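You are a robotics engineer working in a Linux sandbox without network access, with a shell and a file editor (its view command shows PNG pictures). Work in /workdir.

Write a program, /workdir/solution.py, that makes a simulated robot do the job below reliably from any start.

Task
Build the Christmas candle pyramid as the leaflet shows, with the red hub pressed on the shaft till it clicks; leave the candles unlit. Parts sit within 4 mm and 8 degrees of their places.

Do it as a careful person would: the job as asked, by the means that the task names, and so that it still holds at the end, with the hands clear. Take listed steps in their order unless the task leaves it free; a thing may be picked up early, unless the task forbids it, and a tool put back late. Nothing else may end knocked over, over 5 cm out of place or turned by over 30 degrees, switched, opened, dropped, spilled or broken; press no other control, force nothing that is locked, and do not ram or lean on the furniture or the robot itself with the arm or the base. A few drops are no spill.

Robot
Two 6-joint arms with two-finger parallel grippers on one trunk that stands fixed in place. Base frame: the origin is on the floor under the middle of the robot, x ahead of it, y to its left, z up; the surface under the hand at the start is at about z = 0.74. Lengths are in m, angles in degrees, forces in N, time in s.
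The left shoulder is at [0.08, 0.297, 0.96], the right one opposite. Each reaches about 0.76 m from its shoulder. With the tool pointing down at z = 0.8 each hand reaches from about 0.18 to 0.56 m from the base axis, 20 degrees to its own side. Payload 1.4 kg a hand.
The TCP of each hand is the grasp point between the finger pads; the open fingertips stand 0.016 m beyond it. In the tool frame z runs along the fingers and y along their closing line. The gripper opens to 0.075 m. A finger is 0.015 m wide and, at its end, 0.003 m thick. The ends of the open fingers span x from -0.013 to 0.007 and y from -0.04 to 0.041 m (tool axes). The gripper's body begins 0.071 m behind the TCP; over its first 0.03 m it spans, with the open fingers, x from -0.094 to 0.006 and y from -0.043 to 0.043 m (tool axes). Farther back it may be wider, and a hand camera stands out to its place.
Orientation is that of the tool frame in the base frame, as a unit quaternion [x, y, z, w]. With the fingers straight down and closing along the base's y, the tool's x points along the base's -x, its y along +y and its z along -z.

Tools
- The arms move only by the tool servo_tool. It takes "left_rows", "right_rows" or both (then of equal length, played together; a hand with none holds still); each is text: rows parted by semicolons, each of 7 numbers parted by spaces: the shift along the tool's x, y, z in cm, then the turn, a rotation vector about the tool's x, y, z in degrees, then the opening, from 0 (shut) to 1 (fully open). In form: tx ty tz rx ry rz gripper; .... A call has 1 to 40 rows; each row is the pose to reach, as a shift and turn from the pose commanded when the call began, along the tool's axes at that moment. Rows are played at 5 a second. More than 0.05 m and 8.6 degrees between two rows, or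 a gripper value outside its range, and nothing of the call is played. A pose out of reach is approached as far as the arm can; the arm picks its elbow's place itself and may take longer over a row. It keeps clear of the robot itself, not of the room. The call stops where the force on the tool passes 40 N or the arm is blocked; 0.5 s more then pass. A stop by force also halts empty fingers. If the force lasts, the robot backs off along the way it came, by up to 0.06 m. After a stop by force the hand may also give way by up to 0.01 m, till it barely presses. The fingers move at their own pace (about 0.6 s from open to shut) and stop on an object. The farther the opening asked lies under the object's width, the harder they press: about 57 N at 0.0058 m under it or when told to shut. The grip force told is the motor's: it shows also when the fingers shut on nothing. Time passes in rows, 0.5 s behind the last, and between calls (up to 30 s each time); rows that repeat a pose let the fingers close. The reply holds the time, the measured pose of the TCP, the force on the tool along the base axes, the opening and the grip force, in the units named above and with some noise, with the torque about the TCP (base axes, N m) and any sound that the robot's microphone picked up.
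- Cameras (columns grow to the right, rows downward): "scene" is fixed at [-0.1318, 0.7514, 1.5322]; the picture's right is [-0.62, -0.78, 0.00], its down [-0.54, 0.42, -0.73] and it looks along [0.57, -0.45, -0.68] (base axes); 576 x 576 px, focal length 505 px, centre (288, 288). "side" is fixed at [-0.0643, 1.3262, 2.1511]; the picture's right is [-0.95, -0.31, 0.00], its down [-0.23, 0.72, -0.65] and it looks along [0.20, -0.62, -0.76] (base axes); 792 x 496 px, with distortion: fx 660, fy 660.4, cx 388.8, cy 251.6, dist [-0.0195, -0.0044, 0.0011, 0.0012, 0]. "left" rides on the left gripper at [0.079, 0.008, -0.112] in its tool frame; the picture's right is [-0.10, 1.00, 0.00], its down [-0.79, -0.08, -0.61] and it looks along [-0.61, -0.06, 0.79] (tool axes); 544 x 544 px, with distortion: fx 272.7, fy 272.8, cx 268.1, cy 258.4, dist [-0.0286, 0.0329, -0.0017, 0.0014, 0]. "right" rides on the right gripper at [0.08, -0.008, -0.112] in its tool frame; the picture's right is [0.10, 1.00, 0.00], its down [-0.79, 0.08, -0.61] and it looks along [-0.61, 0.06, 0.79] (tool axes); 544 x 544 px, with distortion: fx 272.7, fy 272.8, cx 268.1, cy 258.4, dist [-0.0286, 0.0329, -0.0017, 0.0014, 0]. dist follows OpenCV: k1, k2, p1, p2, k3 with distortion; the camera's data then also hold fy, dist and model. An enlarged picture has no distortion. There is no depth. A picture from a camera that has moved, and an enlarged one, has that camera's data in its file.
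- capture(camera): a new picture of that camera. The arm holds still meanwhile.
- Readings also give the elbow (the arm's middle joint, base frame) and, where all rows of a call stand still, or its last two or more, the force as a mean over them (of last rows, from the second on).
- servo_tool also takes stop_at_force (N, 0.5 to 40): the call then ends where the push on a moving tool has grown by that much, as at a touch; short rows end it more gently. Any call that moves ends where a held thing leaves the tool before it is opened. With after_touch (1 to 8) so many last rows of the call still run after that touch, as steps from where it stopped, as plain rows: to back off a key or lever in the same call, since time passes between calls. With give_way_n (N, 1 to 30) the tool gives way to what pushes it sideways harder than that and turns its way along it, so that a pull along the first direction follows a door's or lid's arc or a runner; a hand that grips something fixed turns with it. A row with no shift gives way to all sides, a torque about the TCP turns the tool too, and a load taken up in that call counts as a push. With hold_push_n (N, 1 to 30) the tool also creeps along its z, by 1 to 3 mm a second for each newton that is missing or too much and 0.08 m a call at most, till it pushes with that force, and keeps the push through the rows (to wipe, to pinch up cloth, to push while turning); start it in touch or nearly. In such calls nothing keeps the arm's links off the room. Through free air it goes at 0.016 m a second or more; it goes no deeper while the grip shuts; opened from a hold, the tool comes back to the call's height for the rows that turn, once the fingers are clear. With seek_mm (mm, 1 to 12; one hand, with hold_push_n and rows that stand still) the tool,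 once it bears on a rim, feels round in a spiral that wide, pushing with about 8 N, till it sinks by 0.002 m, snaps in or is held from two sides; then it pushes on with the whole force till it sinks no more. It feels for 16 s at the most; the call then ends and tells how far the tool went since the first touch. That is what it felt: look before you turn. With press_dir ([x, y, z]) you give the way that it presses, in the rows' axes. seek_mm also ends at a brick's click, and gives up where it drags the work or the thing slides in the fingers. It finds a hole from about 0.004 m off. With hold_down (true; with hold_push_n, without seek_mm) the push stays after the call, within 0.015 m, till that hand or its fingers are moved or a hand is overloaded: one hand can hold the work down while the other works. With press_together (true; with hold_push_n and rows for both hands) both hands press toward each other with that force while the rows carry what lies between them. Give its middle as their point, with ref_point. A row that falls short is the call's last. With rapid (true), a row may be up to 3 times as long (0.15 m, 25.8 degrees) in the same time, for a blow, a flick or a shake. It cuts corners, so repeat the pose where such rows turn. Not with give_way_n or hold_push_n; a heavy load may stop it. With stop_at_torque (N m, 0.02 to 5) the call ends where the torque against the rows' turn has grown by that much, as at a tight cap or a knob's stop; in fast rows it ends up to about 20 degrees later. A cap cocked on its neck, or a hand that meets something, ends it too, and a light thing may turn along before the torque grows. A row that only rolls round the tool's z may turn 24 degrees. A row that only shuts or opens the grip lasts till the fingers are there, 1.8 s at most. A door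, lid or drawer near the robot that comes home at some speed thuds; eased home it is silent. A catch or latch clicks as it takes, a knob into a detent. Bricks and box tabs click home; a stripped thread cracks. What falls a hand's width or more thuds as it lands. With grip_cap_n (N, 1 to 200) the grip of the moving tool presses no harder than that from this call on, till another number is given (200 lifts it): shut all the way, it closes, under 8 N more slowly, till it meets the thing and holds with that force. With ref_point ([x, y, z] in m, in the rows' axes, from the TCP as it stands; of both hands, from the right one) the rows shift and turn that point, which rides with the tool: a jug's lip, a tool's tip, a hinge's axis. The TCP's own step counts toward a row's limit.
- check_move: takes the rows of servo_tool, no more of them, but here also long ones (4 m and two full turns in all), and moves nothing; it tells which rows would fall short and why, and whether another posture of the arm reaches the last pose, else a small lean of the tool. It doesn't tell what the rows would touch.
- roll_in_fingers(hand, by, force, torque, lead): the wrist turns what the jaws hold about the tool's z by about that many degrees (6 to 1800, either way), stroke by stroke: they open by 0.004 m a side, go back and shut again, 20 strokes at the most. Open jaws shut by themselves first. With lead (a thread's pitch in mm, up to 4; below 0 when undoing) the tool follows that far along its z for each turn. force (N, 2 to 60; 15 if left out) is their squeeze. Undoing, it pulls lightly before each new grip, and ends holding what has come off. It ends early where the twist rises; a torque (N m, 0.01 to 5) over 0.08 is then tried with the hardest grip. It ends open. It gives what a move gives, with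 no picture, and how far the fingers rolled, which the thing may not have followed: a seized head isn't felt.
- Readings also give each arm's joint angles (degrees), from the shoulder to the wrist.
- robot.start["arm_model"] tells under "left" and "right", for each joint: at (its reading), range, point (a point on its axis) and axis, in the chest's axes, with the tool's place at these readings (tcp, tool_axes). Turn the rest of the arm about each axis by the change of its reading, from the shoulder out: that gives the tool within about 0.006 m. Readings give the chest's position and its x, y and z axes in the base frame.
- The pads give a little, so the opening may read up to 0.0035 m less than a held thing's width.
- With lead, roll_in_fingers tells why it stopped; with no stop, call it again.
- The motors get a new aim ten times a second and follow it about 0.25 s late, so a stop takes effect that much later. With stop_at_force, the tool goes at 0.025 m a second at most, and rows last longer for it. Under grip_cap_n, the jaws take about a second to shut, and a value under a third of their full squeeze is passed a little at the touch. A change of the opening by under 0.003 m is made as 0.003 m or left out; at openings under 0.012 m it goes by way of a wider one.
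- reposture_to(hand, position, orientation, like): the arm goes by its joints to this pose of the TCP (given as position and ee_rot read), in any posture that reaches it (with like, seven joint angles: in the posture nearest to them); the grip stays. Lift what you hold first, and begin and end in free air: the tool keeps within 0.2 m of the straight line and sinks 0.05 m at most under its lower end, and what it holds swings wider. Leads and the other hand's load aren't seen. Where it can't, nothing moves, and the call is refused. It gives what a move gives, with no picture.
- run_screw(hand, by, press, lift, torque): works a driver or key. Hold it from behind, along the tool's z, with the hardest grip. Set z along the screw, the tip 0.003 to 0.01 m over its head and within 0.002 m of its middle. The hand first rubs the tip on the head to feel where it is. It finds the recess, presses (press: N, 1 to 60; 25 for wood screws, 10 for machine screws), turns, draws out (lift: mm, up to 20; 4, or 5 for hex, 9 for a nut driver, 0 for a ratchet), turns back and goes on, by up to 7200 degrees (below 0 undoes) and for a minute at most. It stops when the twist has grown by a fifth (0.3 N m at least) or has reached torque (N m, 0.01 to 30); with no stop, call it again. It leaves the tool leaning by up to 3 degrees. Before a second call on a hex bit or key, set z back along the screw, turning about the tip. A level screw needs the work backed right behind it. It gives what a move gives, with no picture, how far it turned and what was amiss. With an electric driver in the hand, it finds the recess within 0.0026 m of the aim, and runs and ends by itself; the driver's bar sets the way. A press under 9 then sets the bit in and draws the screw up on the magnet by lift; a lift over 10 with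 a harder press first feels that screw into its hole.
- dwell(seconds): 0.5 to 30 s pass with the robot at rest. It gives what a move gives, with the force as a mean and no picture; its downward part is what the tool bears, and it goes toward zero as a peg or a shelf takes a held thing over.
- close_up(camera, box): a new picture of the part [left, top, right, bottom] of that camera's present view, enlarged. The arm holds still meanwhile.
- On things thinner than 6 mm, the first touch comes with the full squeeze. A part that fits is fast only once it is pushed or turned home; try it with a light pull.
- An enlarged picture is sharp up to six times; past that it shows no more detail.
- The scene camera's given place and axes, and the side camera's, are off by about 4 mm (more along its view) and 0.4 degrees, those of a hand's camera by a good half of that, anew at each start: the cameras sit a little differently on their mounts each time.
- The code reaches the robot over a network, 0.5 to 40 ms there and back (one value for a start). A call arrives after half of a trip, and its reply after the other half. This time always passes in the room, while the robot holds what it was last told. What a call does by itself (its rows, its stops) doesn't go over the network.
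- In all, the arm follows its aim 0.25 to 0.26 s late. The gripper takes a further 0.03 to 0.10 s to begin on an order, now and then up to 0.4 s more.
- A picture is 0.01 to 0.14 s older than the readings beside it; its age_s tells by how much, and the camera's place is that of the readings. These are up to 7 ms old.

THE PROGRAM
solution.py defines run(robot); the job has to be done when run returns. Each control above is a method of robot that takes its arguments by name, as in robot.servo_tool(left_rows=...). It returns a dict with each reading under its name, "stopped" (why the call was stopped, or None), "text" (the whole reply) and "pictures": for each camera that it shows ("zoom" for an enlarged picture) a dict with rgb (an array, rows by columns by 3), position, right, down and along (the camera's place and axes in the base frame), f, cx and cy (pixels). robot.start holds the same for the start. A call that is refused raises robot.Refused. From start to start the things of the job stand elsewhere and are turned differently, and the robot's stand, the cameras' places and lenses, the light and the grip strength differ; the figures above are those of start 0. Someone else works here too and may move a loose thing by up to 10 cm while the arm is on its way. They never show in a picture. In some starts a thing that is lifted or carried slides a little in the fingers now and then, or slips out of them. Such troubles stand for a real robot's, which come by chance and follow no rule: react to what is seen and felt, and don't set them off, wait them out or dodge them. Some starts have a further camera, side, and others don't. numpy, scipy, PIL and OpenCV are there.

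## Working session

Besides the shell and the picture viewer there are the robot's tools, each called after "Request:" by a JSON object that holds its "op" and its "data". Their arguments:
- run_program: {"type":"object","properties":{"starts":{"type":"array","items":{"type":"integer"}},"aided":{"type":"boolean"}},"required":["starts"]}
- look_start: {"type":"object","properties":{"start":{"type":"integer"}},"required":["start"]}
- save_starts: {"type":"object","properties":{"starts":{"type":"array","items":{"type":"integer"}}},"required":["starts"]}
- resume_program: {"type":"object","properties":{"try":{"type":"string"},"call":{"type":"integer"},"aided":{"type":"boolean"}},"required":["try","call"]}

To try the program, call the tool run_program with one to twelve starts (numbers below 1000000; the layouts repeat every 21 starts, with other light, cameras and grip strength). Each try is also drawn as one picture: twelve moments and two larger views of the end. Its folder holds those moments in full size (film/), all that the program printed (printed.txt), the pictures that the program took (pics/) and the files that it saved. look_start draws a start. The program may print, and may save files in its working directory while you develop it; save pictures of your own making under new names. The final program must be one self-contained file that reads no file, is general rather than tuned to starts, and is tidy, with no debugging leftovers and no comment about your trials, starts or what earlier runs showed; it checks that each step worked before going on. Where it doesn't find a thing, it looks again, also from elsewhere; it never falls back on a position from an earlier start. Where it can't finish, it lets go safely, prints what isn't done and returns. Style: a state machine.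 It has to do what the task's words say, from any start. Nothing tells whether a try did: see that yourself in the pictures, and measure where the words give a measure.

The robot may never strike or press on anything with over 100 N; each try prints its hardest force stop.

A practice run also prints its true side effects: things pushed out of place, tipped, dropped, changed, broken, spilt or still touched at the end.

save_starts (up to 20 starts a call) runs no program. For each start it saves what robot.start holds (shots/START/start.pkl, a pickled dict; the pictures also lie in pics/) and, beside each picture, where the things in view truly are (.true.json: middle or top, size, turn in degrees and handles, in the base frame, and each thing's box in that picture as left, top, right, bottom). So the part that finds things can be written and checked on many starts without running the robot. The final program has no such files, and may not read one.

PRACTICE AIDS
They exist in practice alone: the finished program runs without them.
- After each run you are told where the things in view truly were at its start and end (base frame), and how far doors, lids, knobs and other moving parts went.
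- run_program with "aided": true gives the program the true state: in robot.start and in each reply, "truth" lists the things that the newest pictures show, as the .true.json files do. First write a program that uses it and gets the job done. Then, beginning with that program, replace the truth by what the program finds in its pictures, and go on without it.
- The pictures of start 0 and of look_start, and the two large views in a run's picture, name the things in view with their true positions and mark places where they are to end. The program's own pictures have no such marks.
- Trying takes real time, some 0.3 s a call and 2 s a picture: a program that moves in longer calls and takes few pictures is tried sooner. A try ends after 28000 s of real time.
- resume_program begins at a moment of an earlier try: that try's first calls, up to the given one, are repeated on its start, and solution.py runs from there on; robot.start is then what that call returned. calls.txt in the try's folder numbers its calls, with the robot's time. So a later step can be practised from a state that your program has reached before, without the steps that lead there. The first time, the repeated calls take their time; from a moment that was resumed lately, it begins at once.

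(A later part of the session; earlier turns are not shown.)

```bash
cd /workdir; cat src/k_job.py
```

```text
# ---------------------------------------------------------------------------------------------
# The job as a state machine. Each state is a method that returns the next state.
# ---------------------------------------------------------------------------------------------

Step = collections.namedtuple('Step', 'name seats pivot')
LOOSELY, SQUARELY = vec(2.3, 2.3, 1.4, 1.8, 1.8, 1.8), vec(1, 1, 1, 1, 1, 0.7)
UNDER_THE_CROSS = 'snowman', 'tree', 'pillar'
MOST_STATES, MOST_TROUBLES, MOST_TROUBLES_IN_A_ROW = 700, 40, 9


class NoRoute(NoWay):
    """No grips have been found that bring a part to its seat."""


class Job:
    def __init__(self, robot):
        self.robot, self.world = robot, World(robot)
        self.hands = Hands(self.world)
        self.base, self.turntable, self.snowman, self.cross, self.hub = (
            self.world.named(name)[0] for name in ('base', 'turntable', 'snowman', 'cross', 'hub'))
        base, turntable = self.base, self.turntable

        def seats(carrier, radius, angles, z, depth, **more):
            return [Seat(carrier, pose(polar(radius * MM, angle * DEG, z * MM), rz(angle * DEG)), depth, **more) for angle in angles]

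        self.steps = [Step('turntable', seats(base, 0, [0], 6, 12), None),
                      Step('snowman', seats(turntable, 35, [180], 16, 7), turntable),
                      Step('tree', seats(turntable, 35, [60, -60], 16, 7), turntable),
                      Step('pillar', seats(base, 73.5, [45, -45, 135, -135], 8, 10, turn=2.5), None),
                      Step('cross', seats(base, 0, [0], 133, 12, slack=2, rise=56), None),
                      Step('candle', seats(base, 85, [0, 90, -90, 180], 6, 12), base),
                      Step('hub', seats(turntable, 0, [30], 165, 15, slack=6), turntable),
                      Step('paddle', seats(self.hub, 19, range(0, 360, 60), 7, 13), turntable)]
        self.step, self.route, self.trouble, self.motion = None, NO_ROUTE, None, None
        self.shaken, self.checked, self.heading, self.most_seated = False, False, None, 0
        self.tries, self.troubles, self.surveys = collections.Counter(), 0, 0

    def run(self, state=None):
        state = state or self.survey
        for _ in range(MOST_STATES):
            log('==', state.__name__, 'call', self.robot.n, 'cpu %.0f' % time.process_time())
            try:
                state = state()
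            except Exception as trouble:
                log('!! trouble', repr(trouble), '' if isinstance(trouble, (Blocked, Lost)) else __import__('traceback').format_exc())
                self.trouble, self.troubles, self.shaken = trouble, self.troubles + 1, self.shaken or not isinstance(trouble, NoWay)
                state = self.recover if self.troubles < MOST_TROUBLES and self.may('recover', MOST_TROUBLES_IN_A_ROW) else None
            if state is None:
                break
        self.finish()

    def may(self, what, most):
        """Counts a try at something since the last part was seated. Returns whether it is allowed."""
        self.tries[what] += 1
        return self.tries[what] <= most

    def free_seats(self, step):
        return [seat for seat in step.seats if not any(part.seat is seat for part in self.world.parts)]

    # ----- finding the parts

    def survey(self):
        """Looks over the whole kit, checks what is known of each part and searches for the others."""
        world, views = self.world, []
        left, right = world.arms
        if not world.things:
            right.glide(right.stand @ pose((0.27, -0.22, 1.02), tool_axes(0, 0)), 30 * MM)
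        for arm in world.arms:
            if arm.gain is None and arm is right:
                right.anchor = left.stand @ pose(right.root)
                right.moved_to(right.reading)
            if arm.gain is None:
                world.find_tray(arm)
            else:
                arm.forget()
            stations = [(spot + world.rng.normal(0, 0.015, 2) * bool(self.surveys), slant + world.rng.normal(0, 0.15, 2) * bool(self.surveys), spin)
                        for spot, slant, spin in STATIONS[arm.side]]
            taken = world.tour(arm, stations, 0.35)
            if len(taken) < len(stations):
                world.find_tray(arm)
                taken = world.tour(arm, stations, 0.35)
            views += taken
        unchecked = [thing for thing in world.things if not world.holder(thing)]
        for _ in range(4):
            for thing in sorted(unchecked, key=lambda thing: len(thing.chain())):
                if all(part.known for part in thing.chain()):
                    unchecked.remove(thing)
                    self.check(thing, views)
            self.search_seats(views)
            if len(world.things) == len(world.parts) and not unchecked:
                break
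            world.find(views, *WHOLE_KIT)
        self.shaken, self.checked = False, True
        self.surveys += 1
        return self.survey if len(world.things) < len(world.parts) and self.may('search', 1) else self.choose

    def check(self, thing, views):
        """What has been built is given up only after a closer look. While it sits, it stays where it was measured."""
        def sits():
            return not thing.seat or self.fixed(thing) or thing.seat.takes(thing, LOOSELY)

        if thing is self.turntable and thing.seat:
            self.world.find_turn(thing, self.hub, views)
        measured = thing.local
        shown = self.world.confirm(thing, thing.T, views, True)
        if not (shown and sits()) and (thing.seat or len(self.world.riders(thing)) > 1):
            shown = self.hands.examine(thing)
            log('   examined', thing.kind.name, shown, thing.seat and thing.seat.miss(thing) / vec(MM, MM, MM, DEG, DEG, DEG))
        elif thing.seat:
            thing.local = measured
        if not shown:
            thing.lose()
        elif not sits():
            thing.unseat()

    def fixed(self, thing):
        """Whether later parts sit on the thing, and so show that it sits well, or shut it in."""
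        if thing.kind.name in UNDER_THE_CROSS:
            return bool(self.hub.seat)
        return thing in (self.turntable, self.cross, self.hub) and self.hub.fast or len(self.world.riders(thing)) > 1

    def search_seats(self, views):
        """A part that has slipped from the fingers may have fallen into its place."""
        for step in self.steps:
            for seat in self.free_seats(step):
                if not (seat.carrier.seat or seat.carrier is self.base and self.base.known):
                    continue
                loose = [part for part in self.world.named(step.name) if not part.parent]
                part = next((part for part in loose if part.known and seat.takes(part, LOOSELY)), None) or next(
                    (part for part in loose if not part.known), None)
                known = part and part.known
                if known or part and self.world.confirm(part, seat.T, views, False, 0.42):
                    shown = self.hands.examine(part)
                    part.known = shown or known
                    if shown:
                        part.attach(seat.carrier, part.covariance)
                        part.seat = seat
                        if not (seat.takes(part, 1.15) or self.fixed(part) and seat.takes(part, vec(2, 2, 1.2, 2, 2, 99))):
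                            part.unseat()

    # ----- the leaflet's steps

    def choose(self):
        """Takes up the first step that isn't done. Putting a part in may jolt the others,
        so all are checked before the cross or the hub shuts them in."""
        world, base = self.world, self.base
        seated = sum(bool(part.seat) for part in world.parts)
        if seated > self.most_seated:
            self.most_seated, self.tries = seated, collections.Counter()
            for arm in world.arms:
                arm.shyness /= 2
        if self.shaken:
            return self.survey
        self.step = next((step for step in self.steps if self.free_seats(step)), None)
        if self.hub.seat and not self.hub.fast:
            return self.press
        if self.step is None:
            return self.inspect
        if self.step.name in ('cross', 'hub') and not self.checked and not world.loads():
            return self.survey
        if self.step.name in UNDER_THE_CROSS and self.cross.known and self.cross.T[2, 3] > 100 * MM and not self.hub.seat:
            return self.take_off
        if self.step.name not in ('hub', 'paddle') and not self.tries['turn'] and not world.loads() and base.known:
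            twist = 0 if self.heading is None else wrap(yaw_of(base.T) - self.heading)
            if abs(twist) > 12 * DEG and self.may('turn back', 3):
                self.motion = base, -twist, np.zeros(3)
                return self.steer
            if base.T[0, 3] > 18 * MM and self.may('shift', 2):
                self.motion = base, 0.0, vec(0, np.clip(base.T[1, 3], -20 * MM, 20 * MM), 0) - base.T[:3, 3] * (1, 1, 0)
                return self.steer
        return self.plan

    def router(self, tight=False):
        """Parts that lie on the base come first, and so do seats at the back, as the parts in front would be in the way."""
        world, step = self.world, self.step
        things = [thing for thing in world.named(step.name) if thing.known and not thing.seat]
        if not things or not all(part.known for part in step.seats[0].carrier.chain()):
            raise NoWay('not in sight: ' + ', '.join(part.kind.name for part in world.parts if not part.known))
        things = ([thing for thing in things if world.holder(thing)]
                  or [thing for thing in things if norm((thing.middle - self.base.middle)[:2]) < 100 * MM and thing.failures < 4]
                  or [thing for thing in things if not buried(world, thing)] or things)
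        seats = self.free_seats(step)
        if step.name in ('pillar', 'tree'):
            farthest = max(seat.T[0, 3] for seat in seats)
            seats = [seat for seat in seats if seat.T[0, 3] > farthest - 40 * MM]
        return Router(world, things, seats[:1] if step.name == 'candle' else seats, step.pivot or self.base, self.route, tight)

    def turns(self):
        """The turns of the step's pivot that are worth a thought."""
        span = 0 if not self.step.pivot else 90 if self.step.pivot is self.base else 45 if self.step.name == 'hub' else 180
        return [turn * DEG for turn in range(15 - span, span, 15) if turn]

    def plan(self):
        """Chooses how the next part gets to its seat. The longer that takes, the less it asks of a route."""
        world, step = self.world, self.step
        if step.name == 'snowman' and self.snowman.known:
            self.hands.study(self.snowman)
        t0 = time.time()  # dev
        turns, good = self.turns(), GOOD - max(self.tries['pass'] + self.tries['turn'] - 2, 0) * MM
        route = self.router().best(turns, good)
        if not route.score or route.score < 3 * MM and not world.loads():
            tight = self.router(tight=True).best(turns, good)
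            route = tight if tight.score > 1.4 * route.score else route
        log('   route', step.name, '%.1f' % (route.score * 1000), [(g.arm.side, round(math.acos(-g.G[2, 2]) / DEG), np.round(apply(g.G, (-.003, 0, .006)) * 1000)) for g in route.grips], 'turn %.0f' % (route.turn / DEG), '%.1fs' % (time.time() - t0))
        if not route.score:
            return self.uncover
        self.route = route
        if route.turn and not (route.grips and (world.loads() or self.router().spoils(route))):
            self.tries['turn'] += 1
            self.motion = step.pivot, route.turn, np.zeros(3)
            return self.steer
        return self.take if not world.holder(route.thing) else self.hand_over if route.grips else self.put

    def uncover(self):
        """A paddle that lies under the fan may come free between two of those that are fitted. Any part may do better
        from another spot. One for which there is no grip at all may have been mistaken, and is searched for anew."""
        router = self.router(tight=True)
        if router.holder:
            router.holder.held.dead_ends += [grip.G for grip in self.route.grips[:1]]
        else:
            turn = self.step.name == 'paddle' and self.may('uncover', 4) and router.uncovering(self.turns())
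            if turn:
                self.motion = self.turntable, turn, np.zeros(3)
                return self.steer
            route = router.any_grip()
            if route.score and self.may('set aside', 3):
                self.route = route
                return self.set_aside
            if not self.may('trust', 2):
                router.things[0].lose()
        raise NoRoute('no grip brings the %s to its place' % self.step.name)

    def take_off(self):
        """The cross has to come off again if something under it is amiss."""
        seats = next(step.seats for step in self.steps if step.name == 'cross')
        if all(part.known for part in self.world.named(self.step.name)):
            self.route = Router(self.world, [self.cross], seats, self.base, NO_ROUTE).direct([0.0])
            if self.route.score and self.may('take off', 2):
                return self.set_aside
        return self.plan

    def set_aside(self):
        self.take()
        return self.lay_down

    def steer(self):
        """Turns the rotor or the base, or shifts the base, stroke by stroke."""
        world = self.world
        carrier, turn, shift = self.motion
        handles = world.riders(self.hub) if carrier is self.turntable and self.hub.fast else [carrier]
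        handle, grip, share = stroke(world, handles, carrier, turn, shift)
        if not grip:
            raise NoWay('the %s cannot be moved' % carrier.kind.name)
        log('   stroke', carrier.kind.name, handle.kind.name, grip.arm.side, 'lean %.0f' % (math.acos(-grip.G[2, 2]) / DEG), 'at', grip.G[:3, 3] * 1000, '%.0f' % (turn / DEG), shift * 1000, 'share %.2f' % share, '%.1f' % (grip.score * 1000))
        before = carrier.T
        if carrier is self.base and self.heading is None:
            self.heading = yaw_of(before)
        self.hands.steer(handle, carrier, grip, turn * share, shift * share)
        moved = gap(before, carrier.T)
        log('   moved', moved[:3] * 1000, moved[3:] / DEG)
        self.motion = carrier, turn and turn - moved[5], shift * (1 - share)
        more = abs(self.motion[1]) > 7 * DEG or share < 1 and np.any(shift)
        return self.steer if more and self.may('stroke', 12) else self.plan if world.loads() else self.choose

    def take(self):
        thing, grip = self.route.thing, self.route.grips[0]
        thing.misses.append(grip.G)
        self.hands.take(thing, grip)
        thing.misses.clear()
        return self.plan

    def hand_over(self):
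        thing, grip = self.route.thing, self.route.grips[1]
        self.tries['pass'] += 1
        thing.misses.append(grip.G)
        self.hands.hand_over(thing, grip, self.route.posture)
        thing.misses.clear()
        return self.plan

    def put(self):
        """The cross slides down the shaft, over its shoulder, before it meets the pillars."""
        thing, guides = self.route.thing, []
        arm = self.world.holder(thing)
        score, seat, T = self.router().seating(0.0)
        log('   put', arm.side, 'lean %.0f' % (math.acos(-T[2, 2]) / DEG), seat.T[:3, 3] * 1000, '%.1f' % (score * 1000))
        if thing is self.cross:
            axes = (inv(self.turntable.T) @ seat.T)[:3, :3]
            guides = [Seat(self.turntable, pose(EZ * z * MM, axes), 8, 5.5) for z in (172, 156)]
        clicks, self.checked = arm.clicks, False
        self.hands.put(arm, guides + [seat], T)
        self.hub.fast |= thing is self.hub and arm.clicks > clicks
        return self.plan if arm.held else self.verify

    def verify(self):
        """A part that doesn't sit well is taken out and put in again."""
        thing, leeway = self.route.thing, 1.0
        if thing is self.snowman:
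            self.hands.study(thing)
            leeway = SQUARELY if self.tries['again'] < 2 else leeway
        sits = thing.fast or thing.seat.takes(thing, leeway) or self.hands.examine(thing) and thing.seat.takes(thing, 1.15 * leeway)
        if not sits and self.may('again', 4):
            thing.unseat()
        return self.choose

    def press(self):
        grip = pressing_grip(self.world, self.hub)
        if not grip or not self.may('press', 4):
            raise NoWay('the hub cannot be pressed home')
        clicks = grip.arm.clicks
        try:
            self.hands.press(self.hub, grip)
        finally:
            self.hub.fast = grip.arm.clicks > clicks
        self.hub.fast |= self.tries['press'] > 1 and self.hub.seat.miss(self.hub)[2] > -0.7 * MM
        if self.hub.fast:
            self.hub.local = inv(self.turntable.T) @ self.hub.seat.goal(self.hub)
        return self.choose

    def inspect(self):
        """Brings the snowman to the front, allowing for its own turn, and looks everything over once more."""
        turn = np.clip(self.snowman.seat.miss(self.snowman)[5] / 2, -2.5 * DEG, 2.5 * DEG) - yaw_of(self.turntable.local)
        if abs(turn) > 4 * DEG and self.may('front', 3):
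            self.motion = self.turntable, turn, np.zeros(3)
            return self.steer
        return self.survey if self.may('inspect', 1) else None

    # ----- troubles and the end

    def recover(self):
        """Frees the hands. A part that is still in one is kept, unless it can't be made out or fails again and again."""
        self.hands.get_free(self.trouble)
        if self.route.thing:
            self.route.thing.failures += 1
        patience = 2 if isinstance(self.trouble, NoRoute) else 4
        for arm in self.world.arms:
            if arm.held:
                if not self.hands.regain(arm) or not arm.held.failures % patience:
                    return self.lay_down
                if not isinstance(self.trouble, Lost) or self.trouble.thing is arm.held:
                    return self.plan
        return self.survey

    def lay_down(self):
        self.hands.lay_down(next(arm for arm in self.world.arms if arm.held))
        return self.survey

    def finish(self):
        """Empties the hands, takes them away and tells what isn't done."""
        for arm in self.world.arms:
            if arm.held:
                    self.hands.lay_down(arm)
            for arm in self.world.arms:
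                arm.held = None
            self.hands.get_free(self.trouble)
        for arm in self.world.arms:
                self.world.park(arm)
        undone = ['%s (%d)' % (step.name, len(self.free_seats(step))) for step in self.steps if self.free_seats(step)]
        undone += ['pressing the hub'] * (not self.hub.fast)
        print('Not done: %s. Last trouble: %s.' % (', '.join(undone), self.trouble) if undone else 'The pyramid is built.')


def run(robot):
    Job(robot).run()
```

```bash
cd /workdir; cat src/j_hands.py
```

```text
# ---------------------------------------------------------------------------------------------
# Handling: each step is aimed and checked through the hands' cameras.
# ---------------------------------------------------------------------------------------------

HOVER = 5 * MM
STUCK = 11.5


class Lost(Exception):
    """A thing is not where it was believed to be."""

    def __init__(self, thing):
        super().__init__('the %s is not where it was' % thing.kind.name)
        self.thing = thing


def resting(scale):
    """How a thing may slide and turn on what it lies on."""
    return spread(vec(1, 1, 0.2) * scale, vec(0.15, 0.15, 1) * scale)


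def in_hand(thing, scale):
    """How a thing may shift and swing between the pads, in the tool's axes."""
    lever = np.eye(6)
    lever[:3, 3:] = np.cross(thing.local[:3, 3], np.eye(3))
    return lever @ spread(vec(2, 0.5, 2) * scale, vec(1.5, 4, 1.5) * scale) @ lever.T


def play(thing, scale):
    """How a thing may have moved, and each of the parts that carry it."""
    noises = {}
    for part in thing.chain():
        if isinstance(part, Thing):
            if part.parent is None:
                noises[part] = resting(scale) if part.kind.holds else spread(vec(1, 1, 0) * scale, vec(0, 0, 0.6) * scale)
            elif isinstance(part.parent, Thing):
                noises[part] = spread(vec(0.3, 0.3, 0.15) * scale, vec(0.6, 0.6, 0 if part.fast else 4 if part.kind.round else 2) * scale)
            else:
                noises[part] = in_hand(part, scale / 2)
    return noises


def stirred(T, radius, count):
    """Poses on a level spiral out from T, and T again."""
    return [shifted(T, polar(radius * math.sqrt(k / count), k * 1.1)) for k in range(count + 1)] + [T]


class Hands:
    def __init__(self, world):
        self.world = world

    def sight(self, eyes, things, scale, reaches, spot=None, wide=2, least=0.42, content=0.62):
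        """Measures things, and what carries them, in enlarged pictures of a spot from each of the eyes and whole
        ones from so many of them. Unless it is content with their support, it searches wider.
        Raises Lost for one that has less than the least. A carrier vouches for what is hidden on or behind it,
        and a round one shows its turn by what it carries."""
        spot = spot or (things[0].middle, things[0].shape.radius * 1.15 + 5 * MM)
        views = [arm.snap() for arm in eyes[:wide]] + [arm.snap(*spot) for arm in eyes]
        loose = things + [rider for rider in self.world.things if rider.parent in things and rider.parent.kind.round]

        def support(fit, thing):
            share, count = fit.support(thing)
            if count >= 40:
                return share
            return support(fit, thing.parent) if thing.seat else share * (count >= 20) if len(things) == 1 else 1

        def attempt(scale, reaches):
            fit = self.world.match(eyes, views, {part: noise for thing in loose for part, noise in play(thing, scale).items()}, reaches)
            shares = [support(fit, thing) for thing in things]
            return min(shares), things[np.argmin(shares)], fit

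        share, weakest, fit = attempt(scale, reaches)
        if share < content:
            wider = attempt(7, (20, 12, 6, *reaches[-2:]))
            if wider[0] > max(share + 0.12, 0.55):
                share, weakest, fit = wider
        if share < least:
            raise Lost(weakest)
        self.world.accept(fit)
        return views

    def face(self, thing, views):
        """Finds out which way the snowman faces, or which side of a paddle is up."""
        solids = [solid for solid in self.world.solids() if solid is not thing]
        if thing.kind.name == 'snowman':
            thing.facing = respin(thing, thing.facing + spin_scores(thing.T, thing.shape.spots, views, solids + [thing]))
            log('   facing', '%.1f' % thing.facing.max(), '%.1f' % thing.facing[12:-12].max(), 'yaw %.0f' % (yaw_of(thing.T) / DEG))
        elif thing.shape.flat:
            own, twin = twins(Frame(thing.T, None, thing.shape))
            merits = [refine(frame, views, solids, 1, (4, 2, 1.2))[1] for frame in (own, twin)]
            log('   twin', np.array(merits))
            if merits[1] > merits[0] + 1:
                thing.local = thing.local @ inv(thing.T) @ twin.T

    def try_swings(self, thing, views):
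        """A stepped outline nearly fits at a wrong swing between the pads, too. Takes another that fits clearly better."""
        start, covariance, results = thing.local, thing.covariance, []
        for swing in (0, -12, 12):
            thing.local = turned(start, ry(swing * DEG), PADS)
            fit = Fit(views, [thing], self.world.solids(), {thing: in_hand(thing, 1)}, (4, 2, 1.2))
            share = fit.support(thing)[0]
            results.append((share, thing.local, fit.spread(thing)) if swing else (max(share + 0.07, 0.6), start, covariance))
        _, thing.local, thing.covariance = max(results, key=operator.itemgetter(0))
        if thing.local is not start: log('   swung', [round(r[0], 2) for r in results], gap(start, thing.local) / vec(MM, MM, MM, DEG, DEG, DEG))  # dev

    def study(self, thing):
        """Looks at the snowman from one side after another till it is clear which way it faces."""
        for k in range(4):
            if thing.facing[0] - max(thing.facing[12:-12].max(), 0) > 4:
                break
            toward = -thing.T[:3, 0] - 0.5 * EZ + self.world.rng.normal(0, 0.2 * k, 3)
            with contextlib.suppress(NoWay):
                self.face(thing, self.sight([self.world.go_to_see(thing, toward)], [thing], 1, (8, 4, 2, 1.2)))

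    def examine(self, thing):
        """Whether a close look, from one side or another, shows a thing about where it is believed to be."""
        inward = unit(thing.chain()[-1].middle - thing.middle + 5 * MM * EX) * (1, 1, 0)
        for k in range(4):
            with contextlib.suppress(Lost, NoWay):
                arm = self.world.go_to_see(thing, inward + vec(0.5, 0, -0.8) + self.world.rng.normal(0, 0.3 * k, 3))
                self.face(thing, self.sight([arm], [thing], 2, (7, 4, 2, 1.2), least=0.5))
                if thing.kind.name == 'snowman':
                    self.study(thing)
                return True
        return False

    def close_on(self, thing, grip):
        """Goes to just behind the grip's pose, aims, goes in and shuts the fingers.
        Where there is little room, or a finger lands on something, it aims again from close by."""
        arm, near = grip.arm, 12 * MM
        self.world.travel(arm, arm.angles(thing.T @ grip.G @ pose((0, 0, -BACK_OFF)))[0], grip.opening)
        self.sight([arm], [thing], 2, (9, 5, 2.5, 1.2), least=0.35 if self.world.holder(thing) else 0.42)
        arm.glide(thing.T @ grip.G @ pose((0, 0, -near)), 10 * MM)
        back, landings = near * (not thing.kind.holds or grip.opening < grip.width + TAKE_GAP - MM), 0
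        for patience in itertools.count():
            if patience > 10 or landings > 2 or patience and arm.force @ arm.hand.T[:3, 2] < -22:
                raise Blocked('the fingers do not get round the %s' % thing.kind.name)
            goal = grip.G @ pose((0, 0, -back))
            arm.hover(thing.T @ goal)
            self.sight([arm], [thing], 0.5, (4, 2, 1.2), least=0.12)
            miss = gap(arm.hand.T, thing.T @ goal)[:3] @ arm.hand.T[:3, :3]
            log('   grasp', 'near' if back else 'miss', miss * 1000, arm.force)
            aimed = (np.abs(miss) < (vec(2.2, 1.5, 2.2) + vec(0.37, 0.45, 0.37) * patience) * MM).all()
            landed = miss[2] > 4 * MM and not back
            if aimed and not back:
                break
            if aimed or landed:
                back, arm.droop, landings = near - back, arm.droop * aimed, landings + landed
        arm.set_grip(0)
        log('   width', arm.width * 1000, grip.width * 1000)
        if not max(grip.width - 5 * MM, EMPTY) < arm.width < grip.width + 6 * MM:
            arm.set_grip(grip.opening)
            raise Lost(thing)

    def hold(self, arm, thing):
        thing.attach(arm.hand, spread(0.5, 0.5))
        thing.local = inv(thing.kind.squared(inv(thing.local), arm.width))
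        arm.held, thing.seat, thing.facing = thing, None, thing.facing * 0.6

    def open(self, arm):
        arm.held = None
        arm.set_grip(arm.width + LEAVE_GAP + 2 * MM)

    def ways_out(self, arm):
        """Poses a little way off, the freest first."""
        T = arm.hand.T
        ways = unit(vec(*filter(any, itertools.product((-1, 0, 1), repeat=3)))) @ T[:3, :3].T
        poses = shifted(T, ways * np.linspace(0.25, 1, 4)[:, None, None] * BACK_OFF)
        q, room = arm.angles(poses)
        clear = self.world.space(arm).clearance(q, arm.width, arm.load()).reshape(room.shape)
        merit = 2 * clear.min(0) + clear[-1] + 10 * MM * ways @ (EZ if arm.held else -T[:3, 2]) + np.minimum(room[-1], 0)
        return poses[-1, np.argsort(-merit)[:5]]

    def withdraw(self, arm, T, speed):
        """Goes to a pose or, if that is out of reach, some other way into the open."""
        try:
            arm.glide(T, speed)
        except (NoWay, Short) as trouble:
            log('   withdraw', repr(trouble))
            for T in self.ways_out(arm):
                with contextlib.suppress(NoWay, Short):
                    arm.glide(T, speed)
                    return arm.settle()
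            raise

    def back_off(self, arm):
        self.withdraw(arm, arm.hand.T @ pose((0, 0, -BACK_OFF)), 8 * MM)

    def lift(self, arm):
        """Raises the hand till what it holds is clear of all else."""
        T = shifted(arm.hand.T, np.outer((25, 35, 45, 55, 65), EZ) * MM)
        q, room = arm.angles(T)
        clear = self.world.space(arm).clearance(q, arm.width, arm.load())
        self.withdraw(arm, T[np.argmax((room > 0) & (clear > 2 * MM))], 6 * MM)

    def glance(self, arm):
        """Measures the held thing with the hand's own camera. The fingers may hide too much of it,
        unless it is a paddle that isn't seen edge-on."""
        if arm.width < EMPTY:
            raise Lost(arm.held)
        try:
            self.face(arm.held, self.sight([arm], [arm.held], 2, (7, 4, 2, 1.2), least=0.6))
        except Lost:
            arm.held.covariance = arm.held.covariance + in_hand(arm.held, 1)
            if arm.held.shape.flat and arm.width > THIN:
                raise

    def take(self, thing, grip):
        arm = grip.arm
        self.world.park(self.world.other(arm))
        self.close_on(thing, grip)
        T = arm.hand.T
        self.hold(arm, thing)
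        self.lift(arm)
        log('   lifted', arm.force)
        if arm.force[2] < -STUCK:
            arm.glide(T, 4 * MM)
            thing.unseat()
            self.open(arm)
            raise Blocked('the %s is stuck' % thing.kind.name)
        self.glance(arm)

    def hand_over(self, thing, grip, posture):
        """Is left undone if the thing turns out to be held otherwise than the grip was chosen for."""
        world, taker, planned = self.world, grip.arm, thing.local @ grip.G
        giver = world.other(taker)
        world.park(taker)
        world.travel(giver, posture)
        self.glance(giver)
        change = gap(planned, thing.local @ grip.G)
        log('   held change', change / vec(MM, MM, MM, DEG, DEG, DEG))
        if norm(change[:3]) > 5 * MM or norm(change[3:]) > 8 * DEG:
            return
        self.close_on(thing, grip)
        self.hold(taker, thing)
        self.open(giver)
        self.back_off(giver)
        self.glance(taker)
        world.park(giver)

    def measure(self, eyes, seat, scale, reaches, strain=0.0, wide=1):
        """How far the held thing is off a seat's axis and above its floor."""
        arm, thing = eyes[0], eyes[0].held
        spot = (seat.T[:3, 3] + EZ * seat.depth + thing.middle) / 2, max(50 * MM, 0.85 * thing.shape.radius)
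        arm.strain, sunk = strain, -seat.miss(thing)[2] < seat.depth - 5 * MM
        try:
            views = self.sight(eyes, [thing, seat.carrier], scale, reaches, spot, wide, 0.3, 0.42 if sunk else 0.62)
        finally:
            arm.strain = 0.0
        if wide > 1:
            self.face(thing, views)
        if len(eyes) > 1 and not strain and thing.kind.name in ('tree', 'snowman'):
            self.try_swings(thing, views)
        miss = seat.miss(thing)
        log('   at', (miss[:3] + EZ * seat.depth) * 1000, miss[3:] / DEG, 'short', arm.shortfall() * 1000, arm.force)
        return norm(miss[:2]), -miss[2]

    def oversee(self, arm, seat, afresh=False):
        """Brings the other hand's camera to see the held thing over a seat, and measures. Returns the arms that see."""
        mouth = seat.T[:3, 3] + EZ * seat.depth
        eyes = self.world.watch(arm, mouth + np.vstack([with_z(ring(12 * MM, 4), z * MM) for z in (2, 20)]), [arm.held], afresh)
        log('   eyes', len(eyes), [unit(mouth - eye.camera.T[:3, 3]) for eye in eyes], norm(mouth - eyes[-1].camera.T[:3, 3]))
        self.measure(eyes, seat, 2, (8, 4, 2, 1.2), wide=2)
        return eyes

    def insert(self, eyes, seat):
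        """Lines the held thing up over a seat, feels for the hole and lowers the thing into it.
        After some misses it looks from another side. Returns the arms that see."""
        arm, thing = eyes[0], eyes[0].held

        def over(height):
            return shifted(seat.goal(thing), EZ * height) @ inv(thing.local)

        for attempt in range(8):
            if attempt in (3, 6):
                eyes = self.oversee(arm, seat, afresh=True)
            for _ in range(3):
                arm.hover(over(seat.depth + HOVER))
                if self.measure(eyes, seat, 0.5, (4, 2, 1))[0] < 2.2 * MM:
                    break
            arm.creep([over(seat.depth + MM)] + stirred(over(seat.depth - 3.5 * MM), min(1.5 + attempt / 2, 3) * MM, 6 + 2 * attempt))
            aside, height = self.measure(eyes, seat, 0.6, (4, 2, 1), 0.3)
            stalls = 0
            while height > seat.slack and stalls < 3:
                if height > seat.depth - 1.5 * MM and (aside > 1.1 * MM or stalls):
                    break
                before, push = height, 2 * stalls + 1.5 * (seat.slack < 2 * MM)
                arm.creep(stirred(over(max(height - (4 if stalls else 9) * MM, 0)), MM, 5), push)
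                aside, height = self.measure(eyes, seat, 0.7, (5, 2.5, 1.2), push / 6)
                stalls += height > before - 1.5 * MM
            if height <= seat.slack + 1.2 * MM * (stalls > 2):
                return eyes
            arm.creep([shifted(arm.hand.T, EZ * (seat.depth + 2 * HOVER - height))])
        raise Blocked('it does not go in')

    def put(self, arm, seats, T):
        """Brings the held thing through some guides into the last of the seats, where the hand's pose will be T.
        It is set straight before it is let go, as a cocked peg would spring."""
        world, thing, seat = self.world, arm.held, seats[-1]
        world.park(world.other(arm))
        world.travel(arm, arm.angles(shifted(T, (seats[0].T - seat.T)[:3, 3] + EZ * (seats[0].depth + 15 * MM)))[0])
        eyes = self.oversee(arm, seats[0])
        if norm(seats[0].miss(thing)[3:]) > 20 * DEG:
            return
        for stage in seats:
            eyes = self.insert(eyes, stage)
        if norm(seat.miss(thing)[3:5]) > 2.5 * DEG:
            arm.creep([seat.goal(thing) @ inv(thing.local)])
        arm.creep([arm.hand.T])
        thing.attach(seat.carrier, spread(0.8, 1.5))
        thing.seat, thing.facing = seat, thing.facing * 0.3
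        self.open(arm)
        self.back_off(arm)
        self.face(thing, self.sight(eyes, [thing, seat.carrier], 1.5, (5, 2.5, 1.2), content=0.42))
        log('   final', seat.miss(thing) / vec(MM, MM, MM, DEG, DEG, DEG), 'at', thing.local[:3, 3] * 1000)

    def press(self, thing, grip):
        """Presses a thing straight down, harder and harder, till it clicks."""
        arm = grip.arm
        self.world.park(self.world.other(arm))
        self.close_on(thing, grip)
        T, clicks = arm.hand.T, arm.clicks
        T = shifted(T, EZ * min(thing.seat.miss(thing)[2], 0))
        log('   press', arm.side, 'lead', arm.lead(arm.q, -EZ * 25) / DEG, 'miss', thing.seat.miss(thing)[:3] * 1000)
        for push in np.linspace(0, MOST_PUSH, 11)[1:]:
            clicked = arm.clicks > clicks
            arm.creep([T, T], push)
            log('   push', push, 'defl', (arm.aim() - arm.reading) / DEG, 'force', arm.force, 'short', arm.shortfall() * 1000)
            if clicked or arm.clicks > clicks and arm.force[2] > 28:
                break
        arm.creep([T])
        self.open(arm)
        self.back_off(arm)
        self.sight([arm], [thing], 2, (7, 4, 2, 1.2))
        log('   pressed', thing.seat.miss(thing) / vec(MM, MM, MM, DEG, DEG, DEG), 'at', thing.local[:3, 3] * 1000, 'base', thing.chain()[-1].T[:3, 3] * 1000)

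    def steer(self, handle, carrier, grip, turn, shift):
        """Turns and shifts a carrier by a handle: itself or a part that sits on it."""
        arm = grip.arm
        self.world.park(self.world.other(arm))
        self.close_on(handle, grip)
        start, parent = arm.hand.T, carrier.parent
        shares = np.linspace(0, 1, 2 + int(max(abs(turn) / (5 * DEG), norm(shift) / (5 * MM))))[1:]
        goals, lead = np.array([steering(carrier, turn * share, shift * share) @ start for share in shares]), np.zeros(3)
        try:
            arm.follow(arm.angles(goals)[0], 8 * MM)
            for _ in range(3):
                lag = (goals[-1] - arm.hand.T)[:3, 3] * (1, 1, 0)
                log('   lag', lag * 1000, arm.force)
                if norm(lag) > 5 * MM and norm(lead + lag) < 40 * MM and arm.angles(shifted(goals[-1], lead + lag))[1] > 0:
                    lead = lead + lag
                    arm.glide(shifted(goals[-1], lead), 6 * MM)
            if lead.any():
                arm.creep([arm.hand.T])
        finally:
            motion = arm.hand.T @ inv(start)
            drift = (apply(motion, carrier.T[:3, 3]) - carrier.T[:3, 3]) * (1, 1, 0)
            T = steering(carrier, yaw_of(motion), drift * (parent is None)) @ carrier.T
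            carrier.local = T if parent is None else inv(parent.T) @ T
        log('   steered', yaw_of(motion) / DEG, drift * 1000, arm.force)
        self.open(arm)
        self.back_off(arm)
        self.sight([arm], [handle], 3, (12, 7, 3.5, 1.5))

    # ----- after a trouble

    def get_free(self, trouble=None):
        """Finds out what the hands still hold. An empty one opens and backs off; then a full one rises."""
        world, stopped = self.world, isinstance(trouble, Stopped)
        reply = world.arms[0].robot.dwell(seconds=1)
        for arm in world.arms:
            arm.take_in(reply)
            arm.droop, arm.command = np.zeros(3), arm.read_pose(reply) if stopped else arm.command
            if arm.held and (arm.width < EMPTY or '(%s hand): the held thing left' % arm.side in str(trouble)):
                arm.held.lose()
                arm.held = None
        for arm in sorted(world.arms, key=lambda arm: bool(arm.held)):
            if not arm.held and not arm.grip:
                self.open(arm)
            with contextlib.suppress(NoWay, Short):
                if world.space(arm).clearance(arm.q, arm.width, arm.load()) < 6 * MM:
                    self.lift(arm) if arm.held else self.back_off(arm)
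            if stopped:
                arm.settle()

    def regain(self, arm):
        """Finds the held thing, however it has slid between the pads. Returns whether it did."""
        world, thing, pads = self.world, arm.held, arm.hand.T[:3, 3]
        eyes = world.watch(arm, pads + with_z(ring(25 * MM, 4), -20 * MM), [thing])
        views = world.look(eyes, pads - EZ * 0.4 * thing.shape.radius, 1.6 * thing.shape.radius, (9, 5, 2.5))[0]
        solids, believed = [solid for solid in world.solids() if solid is not thing], thing.local
        for _ in range(4):
            frames = [Frame(T, None, thing.shape) for T in slid_poses(thing, views, world.rng)]
            frame, share = best_fit(frames, views, solids, 3, (9, 5, 2.5), False)
            thing.local = inv(arm.hand.T) @ frame.T
            if share > 0.7:
                break
        log('   regain', '%.2f' % share, gap(believed, thing.local) / vec(MM, MM, MM, DEG, DEG, DEG))
        if share < 0.5:
            thing.local = believed
            return False
        thing.covariance, thing.facing = spread(1.5, 2), thing.facing * 0.6
        return True

    def lay_down(self, arm):
        world, thing = self.world, arm.held
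        world.park(world.other(arm))
        T = resting_pose(world, arm)
        world.travel(arm, arm.angles(shifted(T, EZ * 20 * MM))[0])
        arm.glide(T, 4 * MM)
        thing.unseat()
        self.open(arm)
        self.back_off(arm)
```

```bash
cd /workdir; cat src/i_grips.py
```

```text
# ---------------------------------------------------------------------------------------------
# Choosing grips: which hand takes a part how, and whether it has to be handed over on the way.
# Scores are lengths, about the room that a grip leaves; 0 or less means that it won't do.
# ---------------------------------------------------------------------------------------------

BACK_OFF = 35 * MM
TAKE_GAP, LEAVE_GAP = 16 * MM, 9 * MM
GOOD = 4.5 * MM
MOST_PUSH = 30
SCORE = operator.attrgetter('score')
Grip = collections.namedtuple('Grip', 'arm G width opening score index')
Route = collections.namedtuple('Route', 'score thing grips posture turn')
NO_ROUTE = Route(0, None, [], None, 0)


def softened(scores):
    """Keeps poor scores in their order and above 0."""
    return 0.7 * MM * np.logaddexp(0, scores / (0.7 * MM))


def rate(space, T, openings, lift, watch=None, least=1.5 * MM):
    """Scores hand poses by reach and clearance, there, lifted and on the way in. The camera should see watch."""
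    arm = space.arm
    q, room = arm.angles(np.array([T, shifted(T, EZ * lift), *(T @ pose((0, 0, -BACK_OFF * share)) for share in (1, 0.25, 0.55))]))
    room, lean = room.min(0), np.arccos(np.clip(-T[:, 2, 2], -1, 1))
    fine = room > 0.04
    if watch is not None:
        seen = apply(inv(T @ arm.camera.local), watch)
        fine &= (np.abs(seen[:, :2]) < 0.8 * seen[:, 2:]).all(1)
    clear = np.where(fine, 9 * MM, least)
    for opening, stage in itertools.product(np.unique(openings[fine]), q):
        i = np.flatnonzero((openings == opening) & (clear > least))
        clear[i] = np.minimum(clear[i], space.clearance(stage[i], opening))
    for i in np.flatnonzero((clear > least) & (clear < MM)):
        clear[i] = least if space.pierced(T[i], openings[i]) else clear[i]
    comfort = 4 * np.minimum(room / 0.25, 1) - 5 * np.maximum(lean - 45 * DEG, 0) - 2 * np.abs(q[0, :, 4]) ** 2
    return np.where(clear > least, softened(clear + comfort * MM), 0)


def both(a, b):
    return np.where(np.minimum(a, b) > 0, np.minimum(a, b) * 0.8 + (a + b) * 0.1, 0)


def less(scores, costs):
    return np.where(scores > 0, softened(scores - costs), 0)


def buried(world, thing):
    """Whether lifting the thing would lift another."""
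    skins = [apply(other.T, other.shape.skin) for other in world.things if other is not thing and other not in thing.chain()]
    points = apply(inv(shifted(thing.T, np.outer((10, 18, 26), EZ) * MM)), np.vstack(skins))
    return thing.shape.distance(points).min() < -0.5 * MM


def grip_of(arm, kind, scores, i, gap=TAKE_GAP):
    return Grip(arm, kind.grasps[i], kind.widths[i], kind.spans[i] + gap, scores[i], i)


class Meetings:
    """Finds postures in which one hand can take a thing from the other, with at least so much room between the hands."""

    def __init__(self, world, thing, least):
        self.world, self.thing, self.least = world, thing, least
        self.spaces = {arm: world.space(arm, [thing], alone=True) for arm in world.arms}
        self.offers = {}
        for arm in world.arms:
            side = np.sign(arm.root[1])
            axes = tool_axes(*(grid.ravel() * DEG for grid in np.meshgrid(
                -side * np.arange(-30, 121, 30), np.arange(0, 101, 20), np.arange(-120, 121, 30))))
            nearest = max(0.34, inv(arm.stand)[0, 3] - 0.19)
            spots = vec(*itertools.product((nearest, nearest + 0.07), (-0.06, 0.06), (0.85, 0.92, 0.99)))
            T = (arm.stand @ pose(spots[:, None], axes)).reshape(-1, 4, 4)
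            q, room = arm.angles(T)
            self.offers[arm] = T[room > 0.15], q[room > 0.15], room[room > 0.15]

    def apart(self, a, b):
        """The gap between the hands, the second on its way in; none if a camera comes near the other hand's body."""
        points = hand_points(a.arm, a.width + LEAVE_GAP, 'skin')
        ways = [inv(b.G @ pose((0, 0, -b_back))) @ a.G @ pose((0, 0, -a_back))
                for a_back, b_back in ((0, 0), (0.015, 0), (0, 0.015), (BACK_OFF, 0), (0, BACK_OFF))]
        points = apply(np.float32(ways), np.float32(points))
        palm, stalk = np.cumsum([len(solid.shape.skin) for solid in a.arm.solids()[:2]])
        cameras = (b.arm.hand.shape.distance(points[:, palm:stalk]),
                   b.arm.stalk.shape.distance(points[:, :stalk] - np.float32(b.arm.stalk.local[:3, 3])))
        return hand_distance(b.arm, points, b.opening).min() * (min(map(np.min, cameras)) > FAR - MM)

    def find(self, a, b):
        """The score and the posture of the giver, for the giver's grip a and the taker's b."""
        a = a._replace(G=self.thing.kind.squared(a.G, a.width))
        apart = self.apart(a, b)
        if apart < self.least:
            return 0, None
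        T, q, room = self.offers[a.arm]
        taker = T @ inv(a.G) @ b.G
        r, other_room = b.arm.angles(np.array([taker, taker @ pose((0, 0, -BACK_OFF))]))
        room = np.minimum(room, other_room.min(0))
        merit = np.minimum(room, 0.3) - 0.1 * (q[:, 4] ** 2 + r[0, :, 4] ** 2) - 0.5 * T[:, 2, 3] - 0.05 * (T[:, 2, 2] + taker[:, 2, 2])
        order = np.argsort(-merit)
        order = order[room[order] > 0.1][:36]
        for i in np.array_split(order, 3) if len(order) else ():
            clear = np.min([
                self.spaces[a.arm].clearance(q[i], a.width + LEAVE_GAP, (self.thing.shape, inv(a.G))),
                self.spaces[b.arm].clearance(r[0, i], b.opening),
                self.spaces[b.arm].clearance(r[1, i], b.opening),
                *arms_apart(hull(a.arm, q[i], a.width + LEAVE_GAP), hull(b.arm, r[:, i], b.opening)) - 3 * MM], 0)
            if (clear > 13 * MM).any():
                best = i[np.argmax(clear > 13 * MM)]
                return min(apart - 2 * MM, 9 * MM) + 4 * MM * min(room[best] / 0.25, 1), q[best]
        return 0, None


class Router:
    """Finds the grips that bring one of some like things into one of some seats.
    The seats come round to the hand if the pivot, which carries them, is first turned.
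    In a tight place the fingers open less, may graze what lies beside the thing, come nearer to the other hand's
    and may hold a paddle by its blade between two passes."""

    def __init__(self, world, things, seats, pivot, earlier, tight=False):
        self.gap, self.least = (LEAVE_GAP, -1.5 * MM) if tight else (TAKE_GAP, 1.5 * MM)
        self.earlier = [grip.index for grip in earlier.grips if grip.index is not None]
        self.world, self.things, self.seats, self.pivot, self.tight = world, things, seats, pivot, tight
        self.kind, self.holder = things[0].kind, world.holder(things[0])
        self.taking, self.leaving = functools.cache(self.taking), functools.cache(self.leaving)

    def taking(self, arm, thing, turn=0.0):
        """A score for each of the kind's grasps, to pick the thing up. Askew ones would jam it in a slot."""
        kind, space = self.kind, self.after(turn, arm, [thing])[0]
        scores = rate(space, thing.T @ kind.grasps, kind.spans + self.gap, 25 * MM, least=self.least)
        return scores * thing.promise(*thing.dead_ends) * (kind.square | (thing.T[2, 2] < 0.97) | (thing.T[2, 3] < 4 * MM))

    def after(self, turn, arm, skip):
        """The room for a hand, and the poses of the seats, once the pivot has been turned."""
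        before = self.pivot.local
        self.pivot.local = before @ pose(rotation=rz(turn))
        space, places = self.world.space(arm, skip, alone=True), [seat.T for seat in self.seats]
        self.pivot.local = before
        return space, places

    def uncovering(self, turns):
        """The turn after which the pivot's load is least in the way of a hand that takes one of the things; 0 if none helps."""
        def merit(turn):
            return max(np.mean([self.taking(arm, thing, turn + slip * DEG).max() for slip in (-6, 0, 6)])
                       for arm in self.world.arms for thing in self.things) * (1 - abs(turn) / 20)

        return max([0.0] + turns, key=merit)

    def spoils(self, route):
        """Whether a route's turn would get in the way of its first grip."""
        grip = route.grips[0]
        space = self.after(route.turn, grip.arm, [route.thing])[0]
        return rate(space, route.thing.T @ grip.G[None], vec(grip.opening), 25 * MM, least=-1.5 * MM)[0] < 0.9 * route.score

    def placing(self, arm, G, widths, turn):
        """Scores for grasps at each of the seats."""
        space, places = self.after(turn, arm, self.things if len(self.things) == 1 else [])
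        scores = np.array([rate(space, T @ G, widths + LEAVE_GAP, seat.depth + seat.rise, T[:3, 3]) for seat, T in zip(self.seats, places)])
        hidden = np.array([seat.hidden(apply(G, arm.camera.local[:3, 3])) for seat in self.seats])
        return less(scores * self.kind.goes_in(widths), (5 * hidden + (1.5 + abs(turn) if turn else 0)) * MM)

    def leaving(self, arm, turn):
        """A score for each of the kind's grasps, to put the thing into the best of the seats."""
        kind = self.kind
        scores = self.placing(arm, kind.squared(kind.grasps, kind.widths), kind.widths, turn).max(0)
        alike = scores.reshape(-1, len(kind.likes), len(kind.spins) // len(kind.likes))
        return np.broadcast_to(alike.max(1, keepdims=True), alike.shape).ravel()

    def seating(self, turn):
        """For the thing in the hand: the best score, its seat and the hand's pose there."""
        G = self.kind.likes @ inv(self.holder.held.local)
        scores = self.placing(self.holder, G, np.full(len(G), self.holder.width), turn)
        k, i = np.unravel_index((scores * self.world.rng.uniform(0.97, 1, scores.shape)).argmax(), scores.shape)
        return scores[k, i], self.seats[k], self.seats[k].T @ G[i]

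    def direct(self, turns):
        """The best route in one hand."""
        if self.holder:
            return max((Route(self.seating(turn)[0], self.holder.held, [], None, turn) for turn in turns), key=SCORE)
        best = NO_ROUTE
        for arm, thing, turn in itertools.product(self.world.arms, self.things, turns):
            if self.taking(arm, thing).any():
                scores = less(both(self.taking(arm, thing), self.leaving(arm, turn)), self.kind.costs)
                i = (scores * self.world.rng.uniform(0.95 if not thing.failures else 0.6, 1, len(scores))).argmax()
                best = max(best, Route(scores[i], thing, [grip_of(arm, self.kind, scores, i, self.gap)], None, turn), key=SCORE)
        return best

    def any_grip(self):
        """The best way to pick one of the things up, whatever may follow."""
        best = NO_ROUTE
        for arm, thing in itertools.product(self.world.arms, self.things):
            scores = less(self.taking(arm, thing), self.kind.costs / 2)
            best = max(best, Route(scores.max(), thing, [grip_of(arm, self.kind, scores, scores.argmax(), self.gap)], None, 0), key=SCORE)
        return best

    def sample(self, arm, scores, count, gap=TAKE_GAP):
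        """The grips of the earlier route and some varied others, the better ones the likelier."""
        scores = less(scores, self.kind.costs)
        lots = scores / (1.5 * MM) + self.world.rng.gumbel(size=len(scores)) + 99 * np.isin(np.arange(len(scores)), self.earlier)
        order = np.argsort(-lots)
        return [grip_of(arm, self.kind, scores, i, gap) for i in order[scores[order] > 0][:count]]

    def passing(self, passes, turns):
        """The best route with so many passes from hand to hand. Its posture is the giver's at the first."""
        world, kind, holder, best = self.world, self.kind, self.holder, NO_ROUTE
        for thing, first in itertools.product(self.things, [holder] if holder else world.arms):
            if best.score > GOOD or not (holder or self.taking(first, thing).any()):
                continue
            meetings = Meetings(world, thing, (3.5 if holder and self.tight else 5) * MM)
            last = world.other(first) if passes % 2 else first
            ends = np.array([self.leaving(last, turn) for turn in turns])
            givers = ([Grip(first, inv(thing.local), first.width, None, 13 * MM, None)] if holder else
                      self.sample(first, self.taking(first, thing), 12, self.gap))
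            takers = self.sample(last, ends.max(0) * kind.square * thing.promise(), (300 if passes == 1 else 30) if holder else 16)
            middles = [grip for fit, count in ((kind.square, 150), (kind.by_blade(kind.widths) & (kind.spans == kind.widths), 40 * self.tight))
                       for grip in self.sample(world.other(first), 13 * MM * fit * thing.promise(), count)]
            known = {}
            for chain in sorted(itertools.product(givers, *[middles] * (passes - 1), takers), key=lambda chain: -min(map(SCORE, chain))):
                score = min(map(SCORE, chain))
                if best.score and score <= best.score + 0.7 * MM:
                    break
                for a, b in zip(chain, chain[1:]):
                    if score > best.score:
                        if (id(a), id(b)) not in known:
                            known[id(a), id(b)] = meetings.find(a, b)
                        score = min(score, known[id(a), id(b)][0])
                if score > best.score:
                    best = Route(score, thing, chain, known[id(chain[0]), id(chain[1])][1], turns[ends[:, chain[-1].index].argmax()])
        return best

    def best(self, turns, good):
        """The simplest route that is good enough, or else the best, unless a simpler one is about as good."""
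        best = NO_ROUTE
        for passes, some in itertools.product((0, 1, 2), ([0.0], [0.0] + turns)[:1 + bool(turns)]):
            if best.score < max(good - passes * MM, 1e-6):
                route = self.passing(passes, some) if passes else self.direct(some)
                best = route if route.score > 1.25 * best.score else best
        return best


def steering(carrier, turn, shift):
    """The motion that turns a carrier about its upright axis and shifts it."""
    return shifted(turned(pose(), rz(turn), carrier.T[:3, 3]), shift)


def stroke(world, handles, carrier, turn, shift):
    """The handle and the grip on it that take a free hand farthest through such a motion, and the share that they do."""
    best = (0, 0, None, None)
    count = math.ceil(max(abs(turn) / SPIN, norm(shift) / (10 * MM)))
    for handle, arm in itertools.product(handles, [arm for arm in world.arms if not arm.held]):
        if best[:2] > (1, GOOD):
            break
        kind = handle.kind
        T, costs = handle.T @ kind.grasps, 2 * kind.costs
        scores = rate(world.space(arm, [handle], alone=True), T, kind.widths + TAKE_GAP, 0) * kind.square
        space = world.space(arm, world.riders(carrier), alone=True)
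        for k in range(1, count + 1):
            i = np.flatnonzero(scores > 3 * MM)
            if len(i):
                moved = steering(carrier, turn * k / count, shift * k / count) @ T[i]
                scores[i] = np.minimum(scores[i], rate(space, moved, kind.widths[i] + LEAVE_GAP, 0))
                j = np.argmax(np.where(scores > 3 * MM, scores * world.rng.uniform(0.9, 1, len(scores)) - costs, -1))
                if scores[j] > 3 * MM and (k / count, scores[j] - costs[j]) > best[:2]:
                    best = k / count, scores[j] - costs[j], handle, grip_of(arm, kind, scores, j)
    return best[2], best[3], best[0]


def pressing_grip(world, thing):
    """The grip on a thing's best hold in which a push down bends the soft wrist least."""
    kind, best = thing.kind, (0, None)
    for arm in world.arms:
        T = thing.T @ kind.grasps
        scores = rate(world.space(arm, [thing], alone=True), T, kind.widths + TAKE_GAP, 0)
        for i in np.flatnonzero((scores > 0) & (kind.widths == kind.widths[0])):
            q = arm.angles(T[i])[0]
            lead = arm.lead(q, -EZ * MOST_PUSH)
            if arm.angles(arm.pose_at(q + lead))[1] > 0:
                merit = softened(scores[i]) ** 0.3 / (norm(lead[3:]) + 4 * DEG)
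                best = max(best, (merit, grip_of(arm, kind, scores, i)), key=operator.itemgetter(0))
    return best[1]


def resting_pose(world, arm):
    """A pose of the hand in which the held thing lies as low as it can, just above a free spot of the tray
    that is easy to reach, and would roll along the table rather than off it."""
    thing, space = arm.held, world.space(arm, alone=True)
    axes = tool_axes(*(grid.ravel() * DEG for grid in np.meshgrid(np.arange(-90, 91, 30), np.arange(-15, 76, 10), np.arange(-90, 91, 45))))
    turns = pose(rotation=axes) @ thing.local
    lowest, middle = apply(turns, thing.shape.corners)[..., 2].min(1), apply(turns, thing.shape.centre)
    spots = vec(*itertools.product(np.arange(-160, -29, 26), np.arange(-320, 321, 32), [2])) * MM
    openness = np.minimum(norm(spots[:, None, :2] - thinned(space.cloud, 10 * MM)[:, :2]).min(1) - thing.shape.radius, 40 * MM)
    spots, openness = (column[np.argsort(-openness)[:60]] for column in (spots, openness))
    T = pose(spots[:, None] - with_z(middle[:, :2], 0) - np.outer(lowest, EZ), axes).reshape(-1, 4, 4)
    q, room = arm.angles(np.array([T, shifted(T, EZ * 20 * MM), T @ pose((0, 0, -BACK_OFF))]))
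    rolling = 12 * MM * np.abs(turns[:, 1, 2]) + 0.1 * np.abs(spots[:, :1] + 60 * MM)
    cost = (middle[:, 2] - lowest - 0.3 * openness[:, None] + rolling).ravel() + 5 * MM * T[:, 2, 2] + 2 * MM / np.maximum(room.min(0), 1e-3)
    order = np.argsort(cost)
    for some in np.array_split(order[room.min(0)[order] > 0.05][:3000], 100):
        some = some[space.clearance(q[0, some], arm.width + LEAVE_GAP) > 2 * MM]
        some = some[space.clearance(q[1, some], arm.width, arm.load()) > 12 * MM]
        if len(some):
            return T[some[0]]
    raise NoWay('no free spot on the tray')
```

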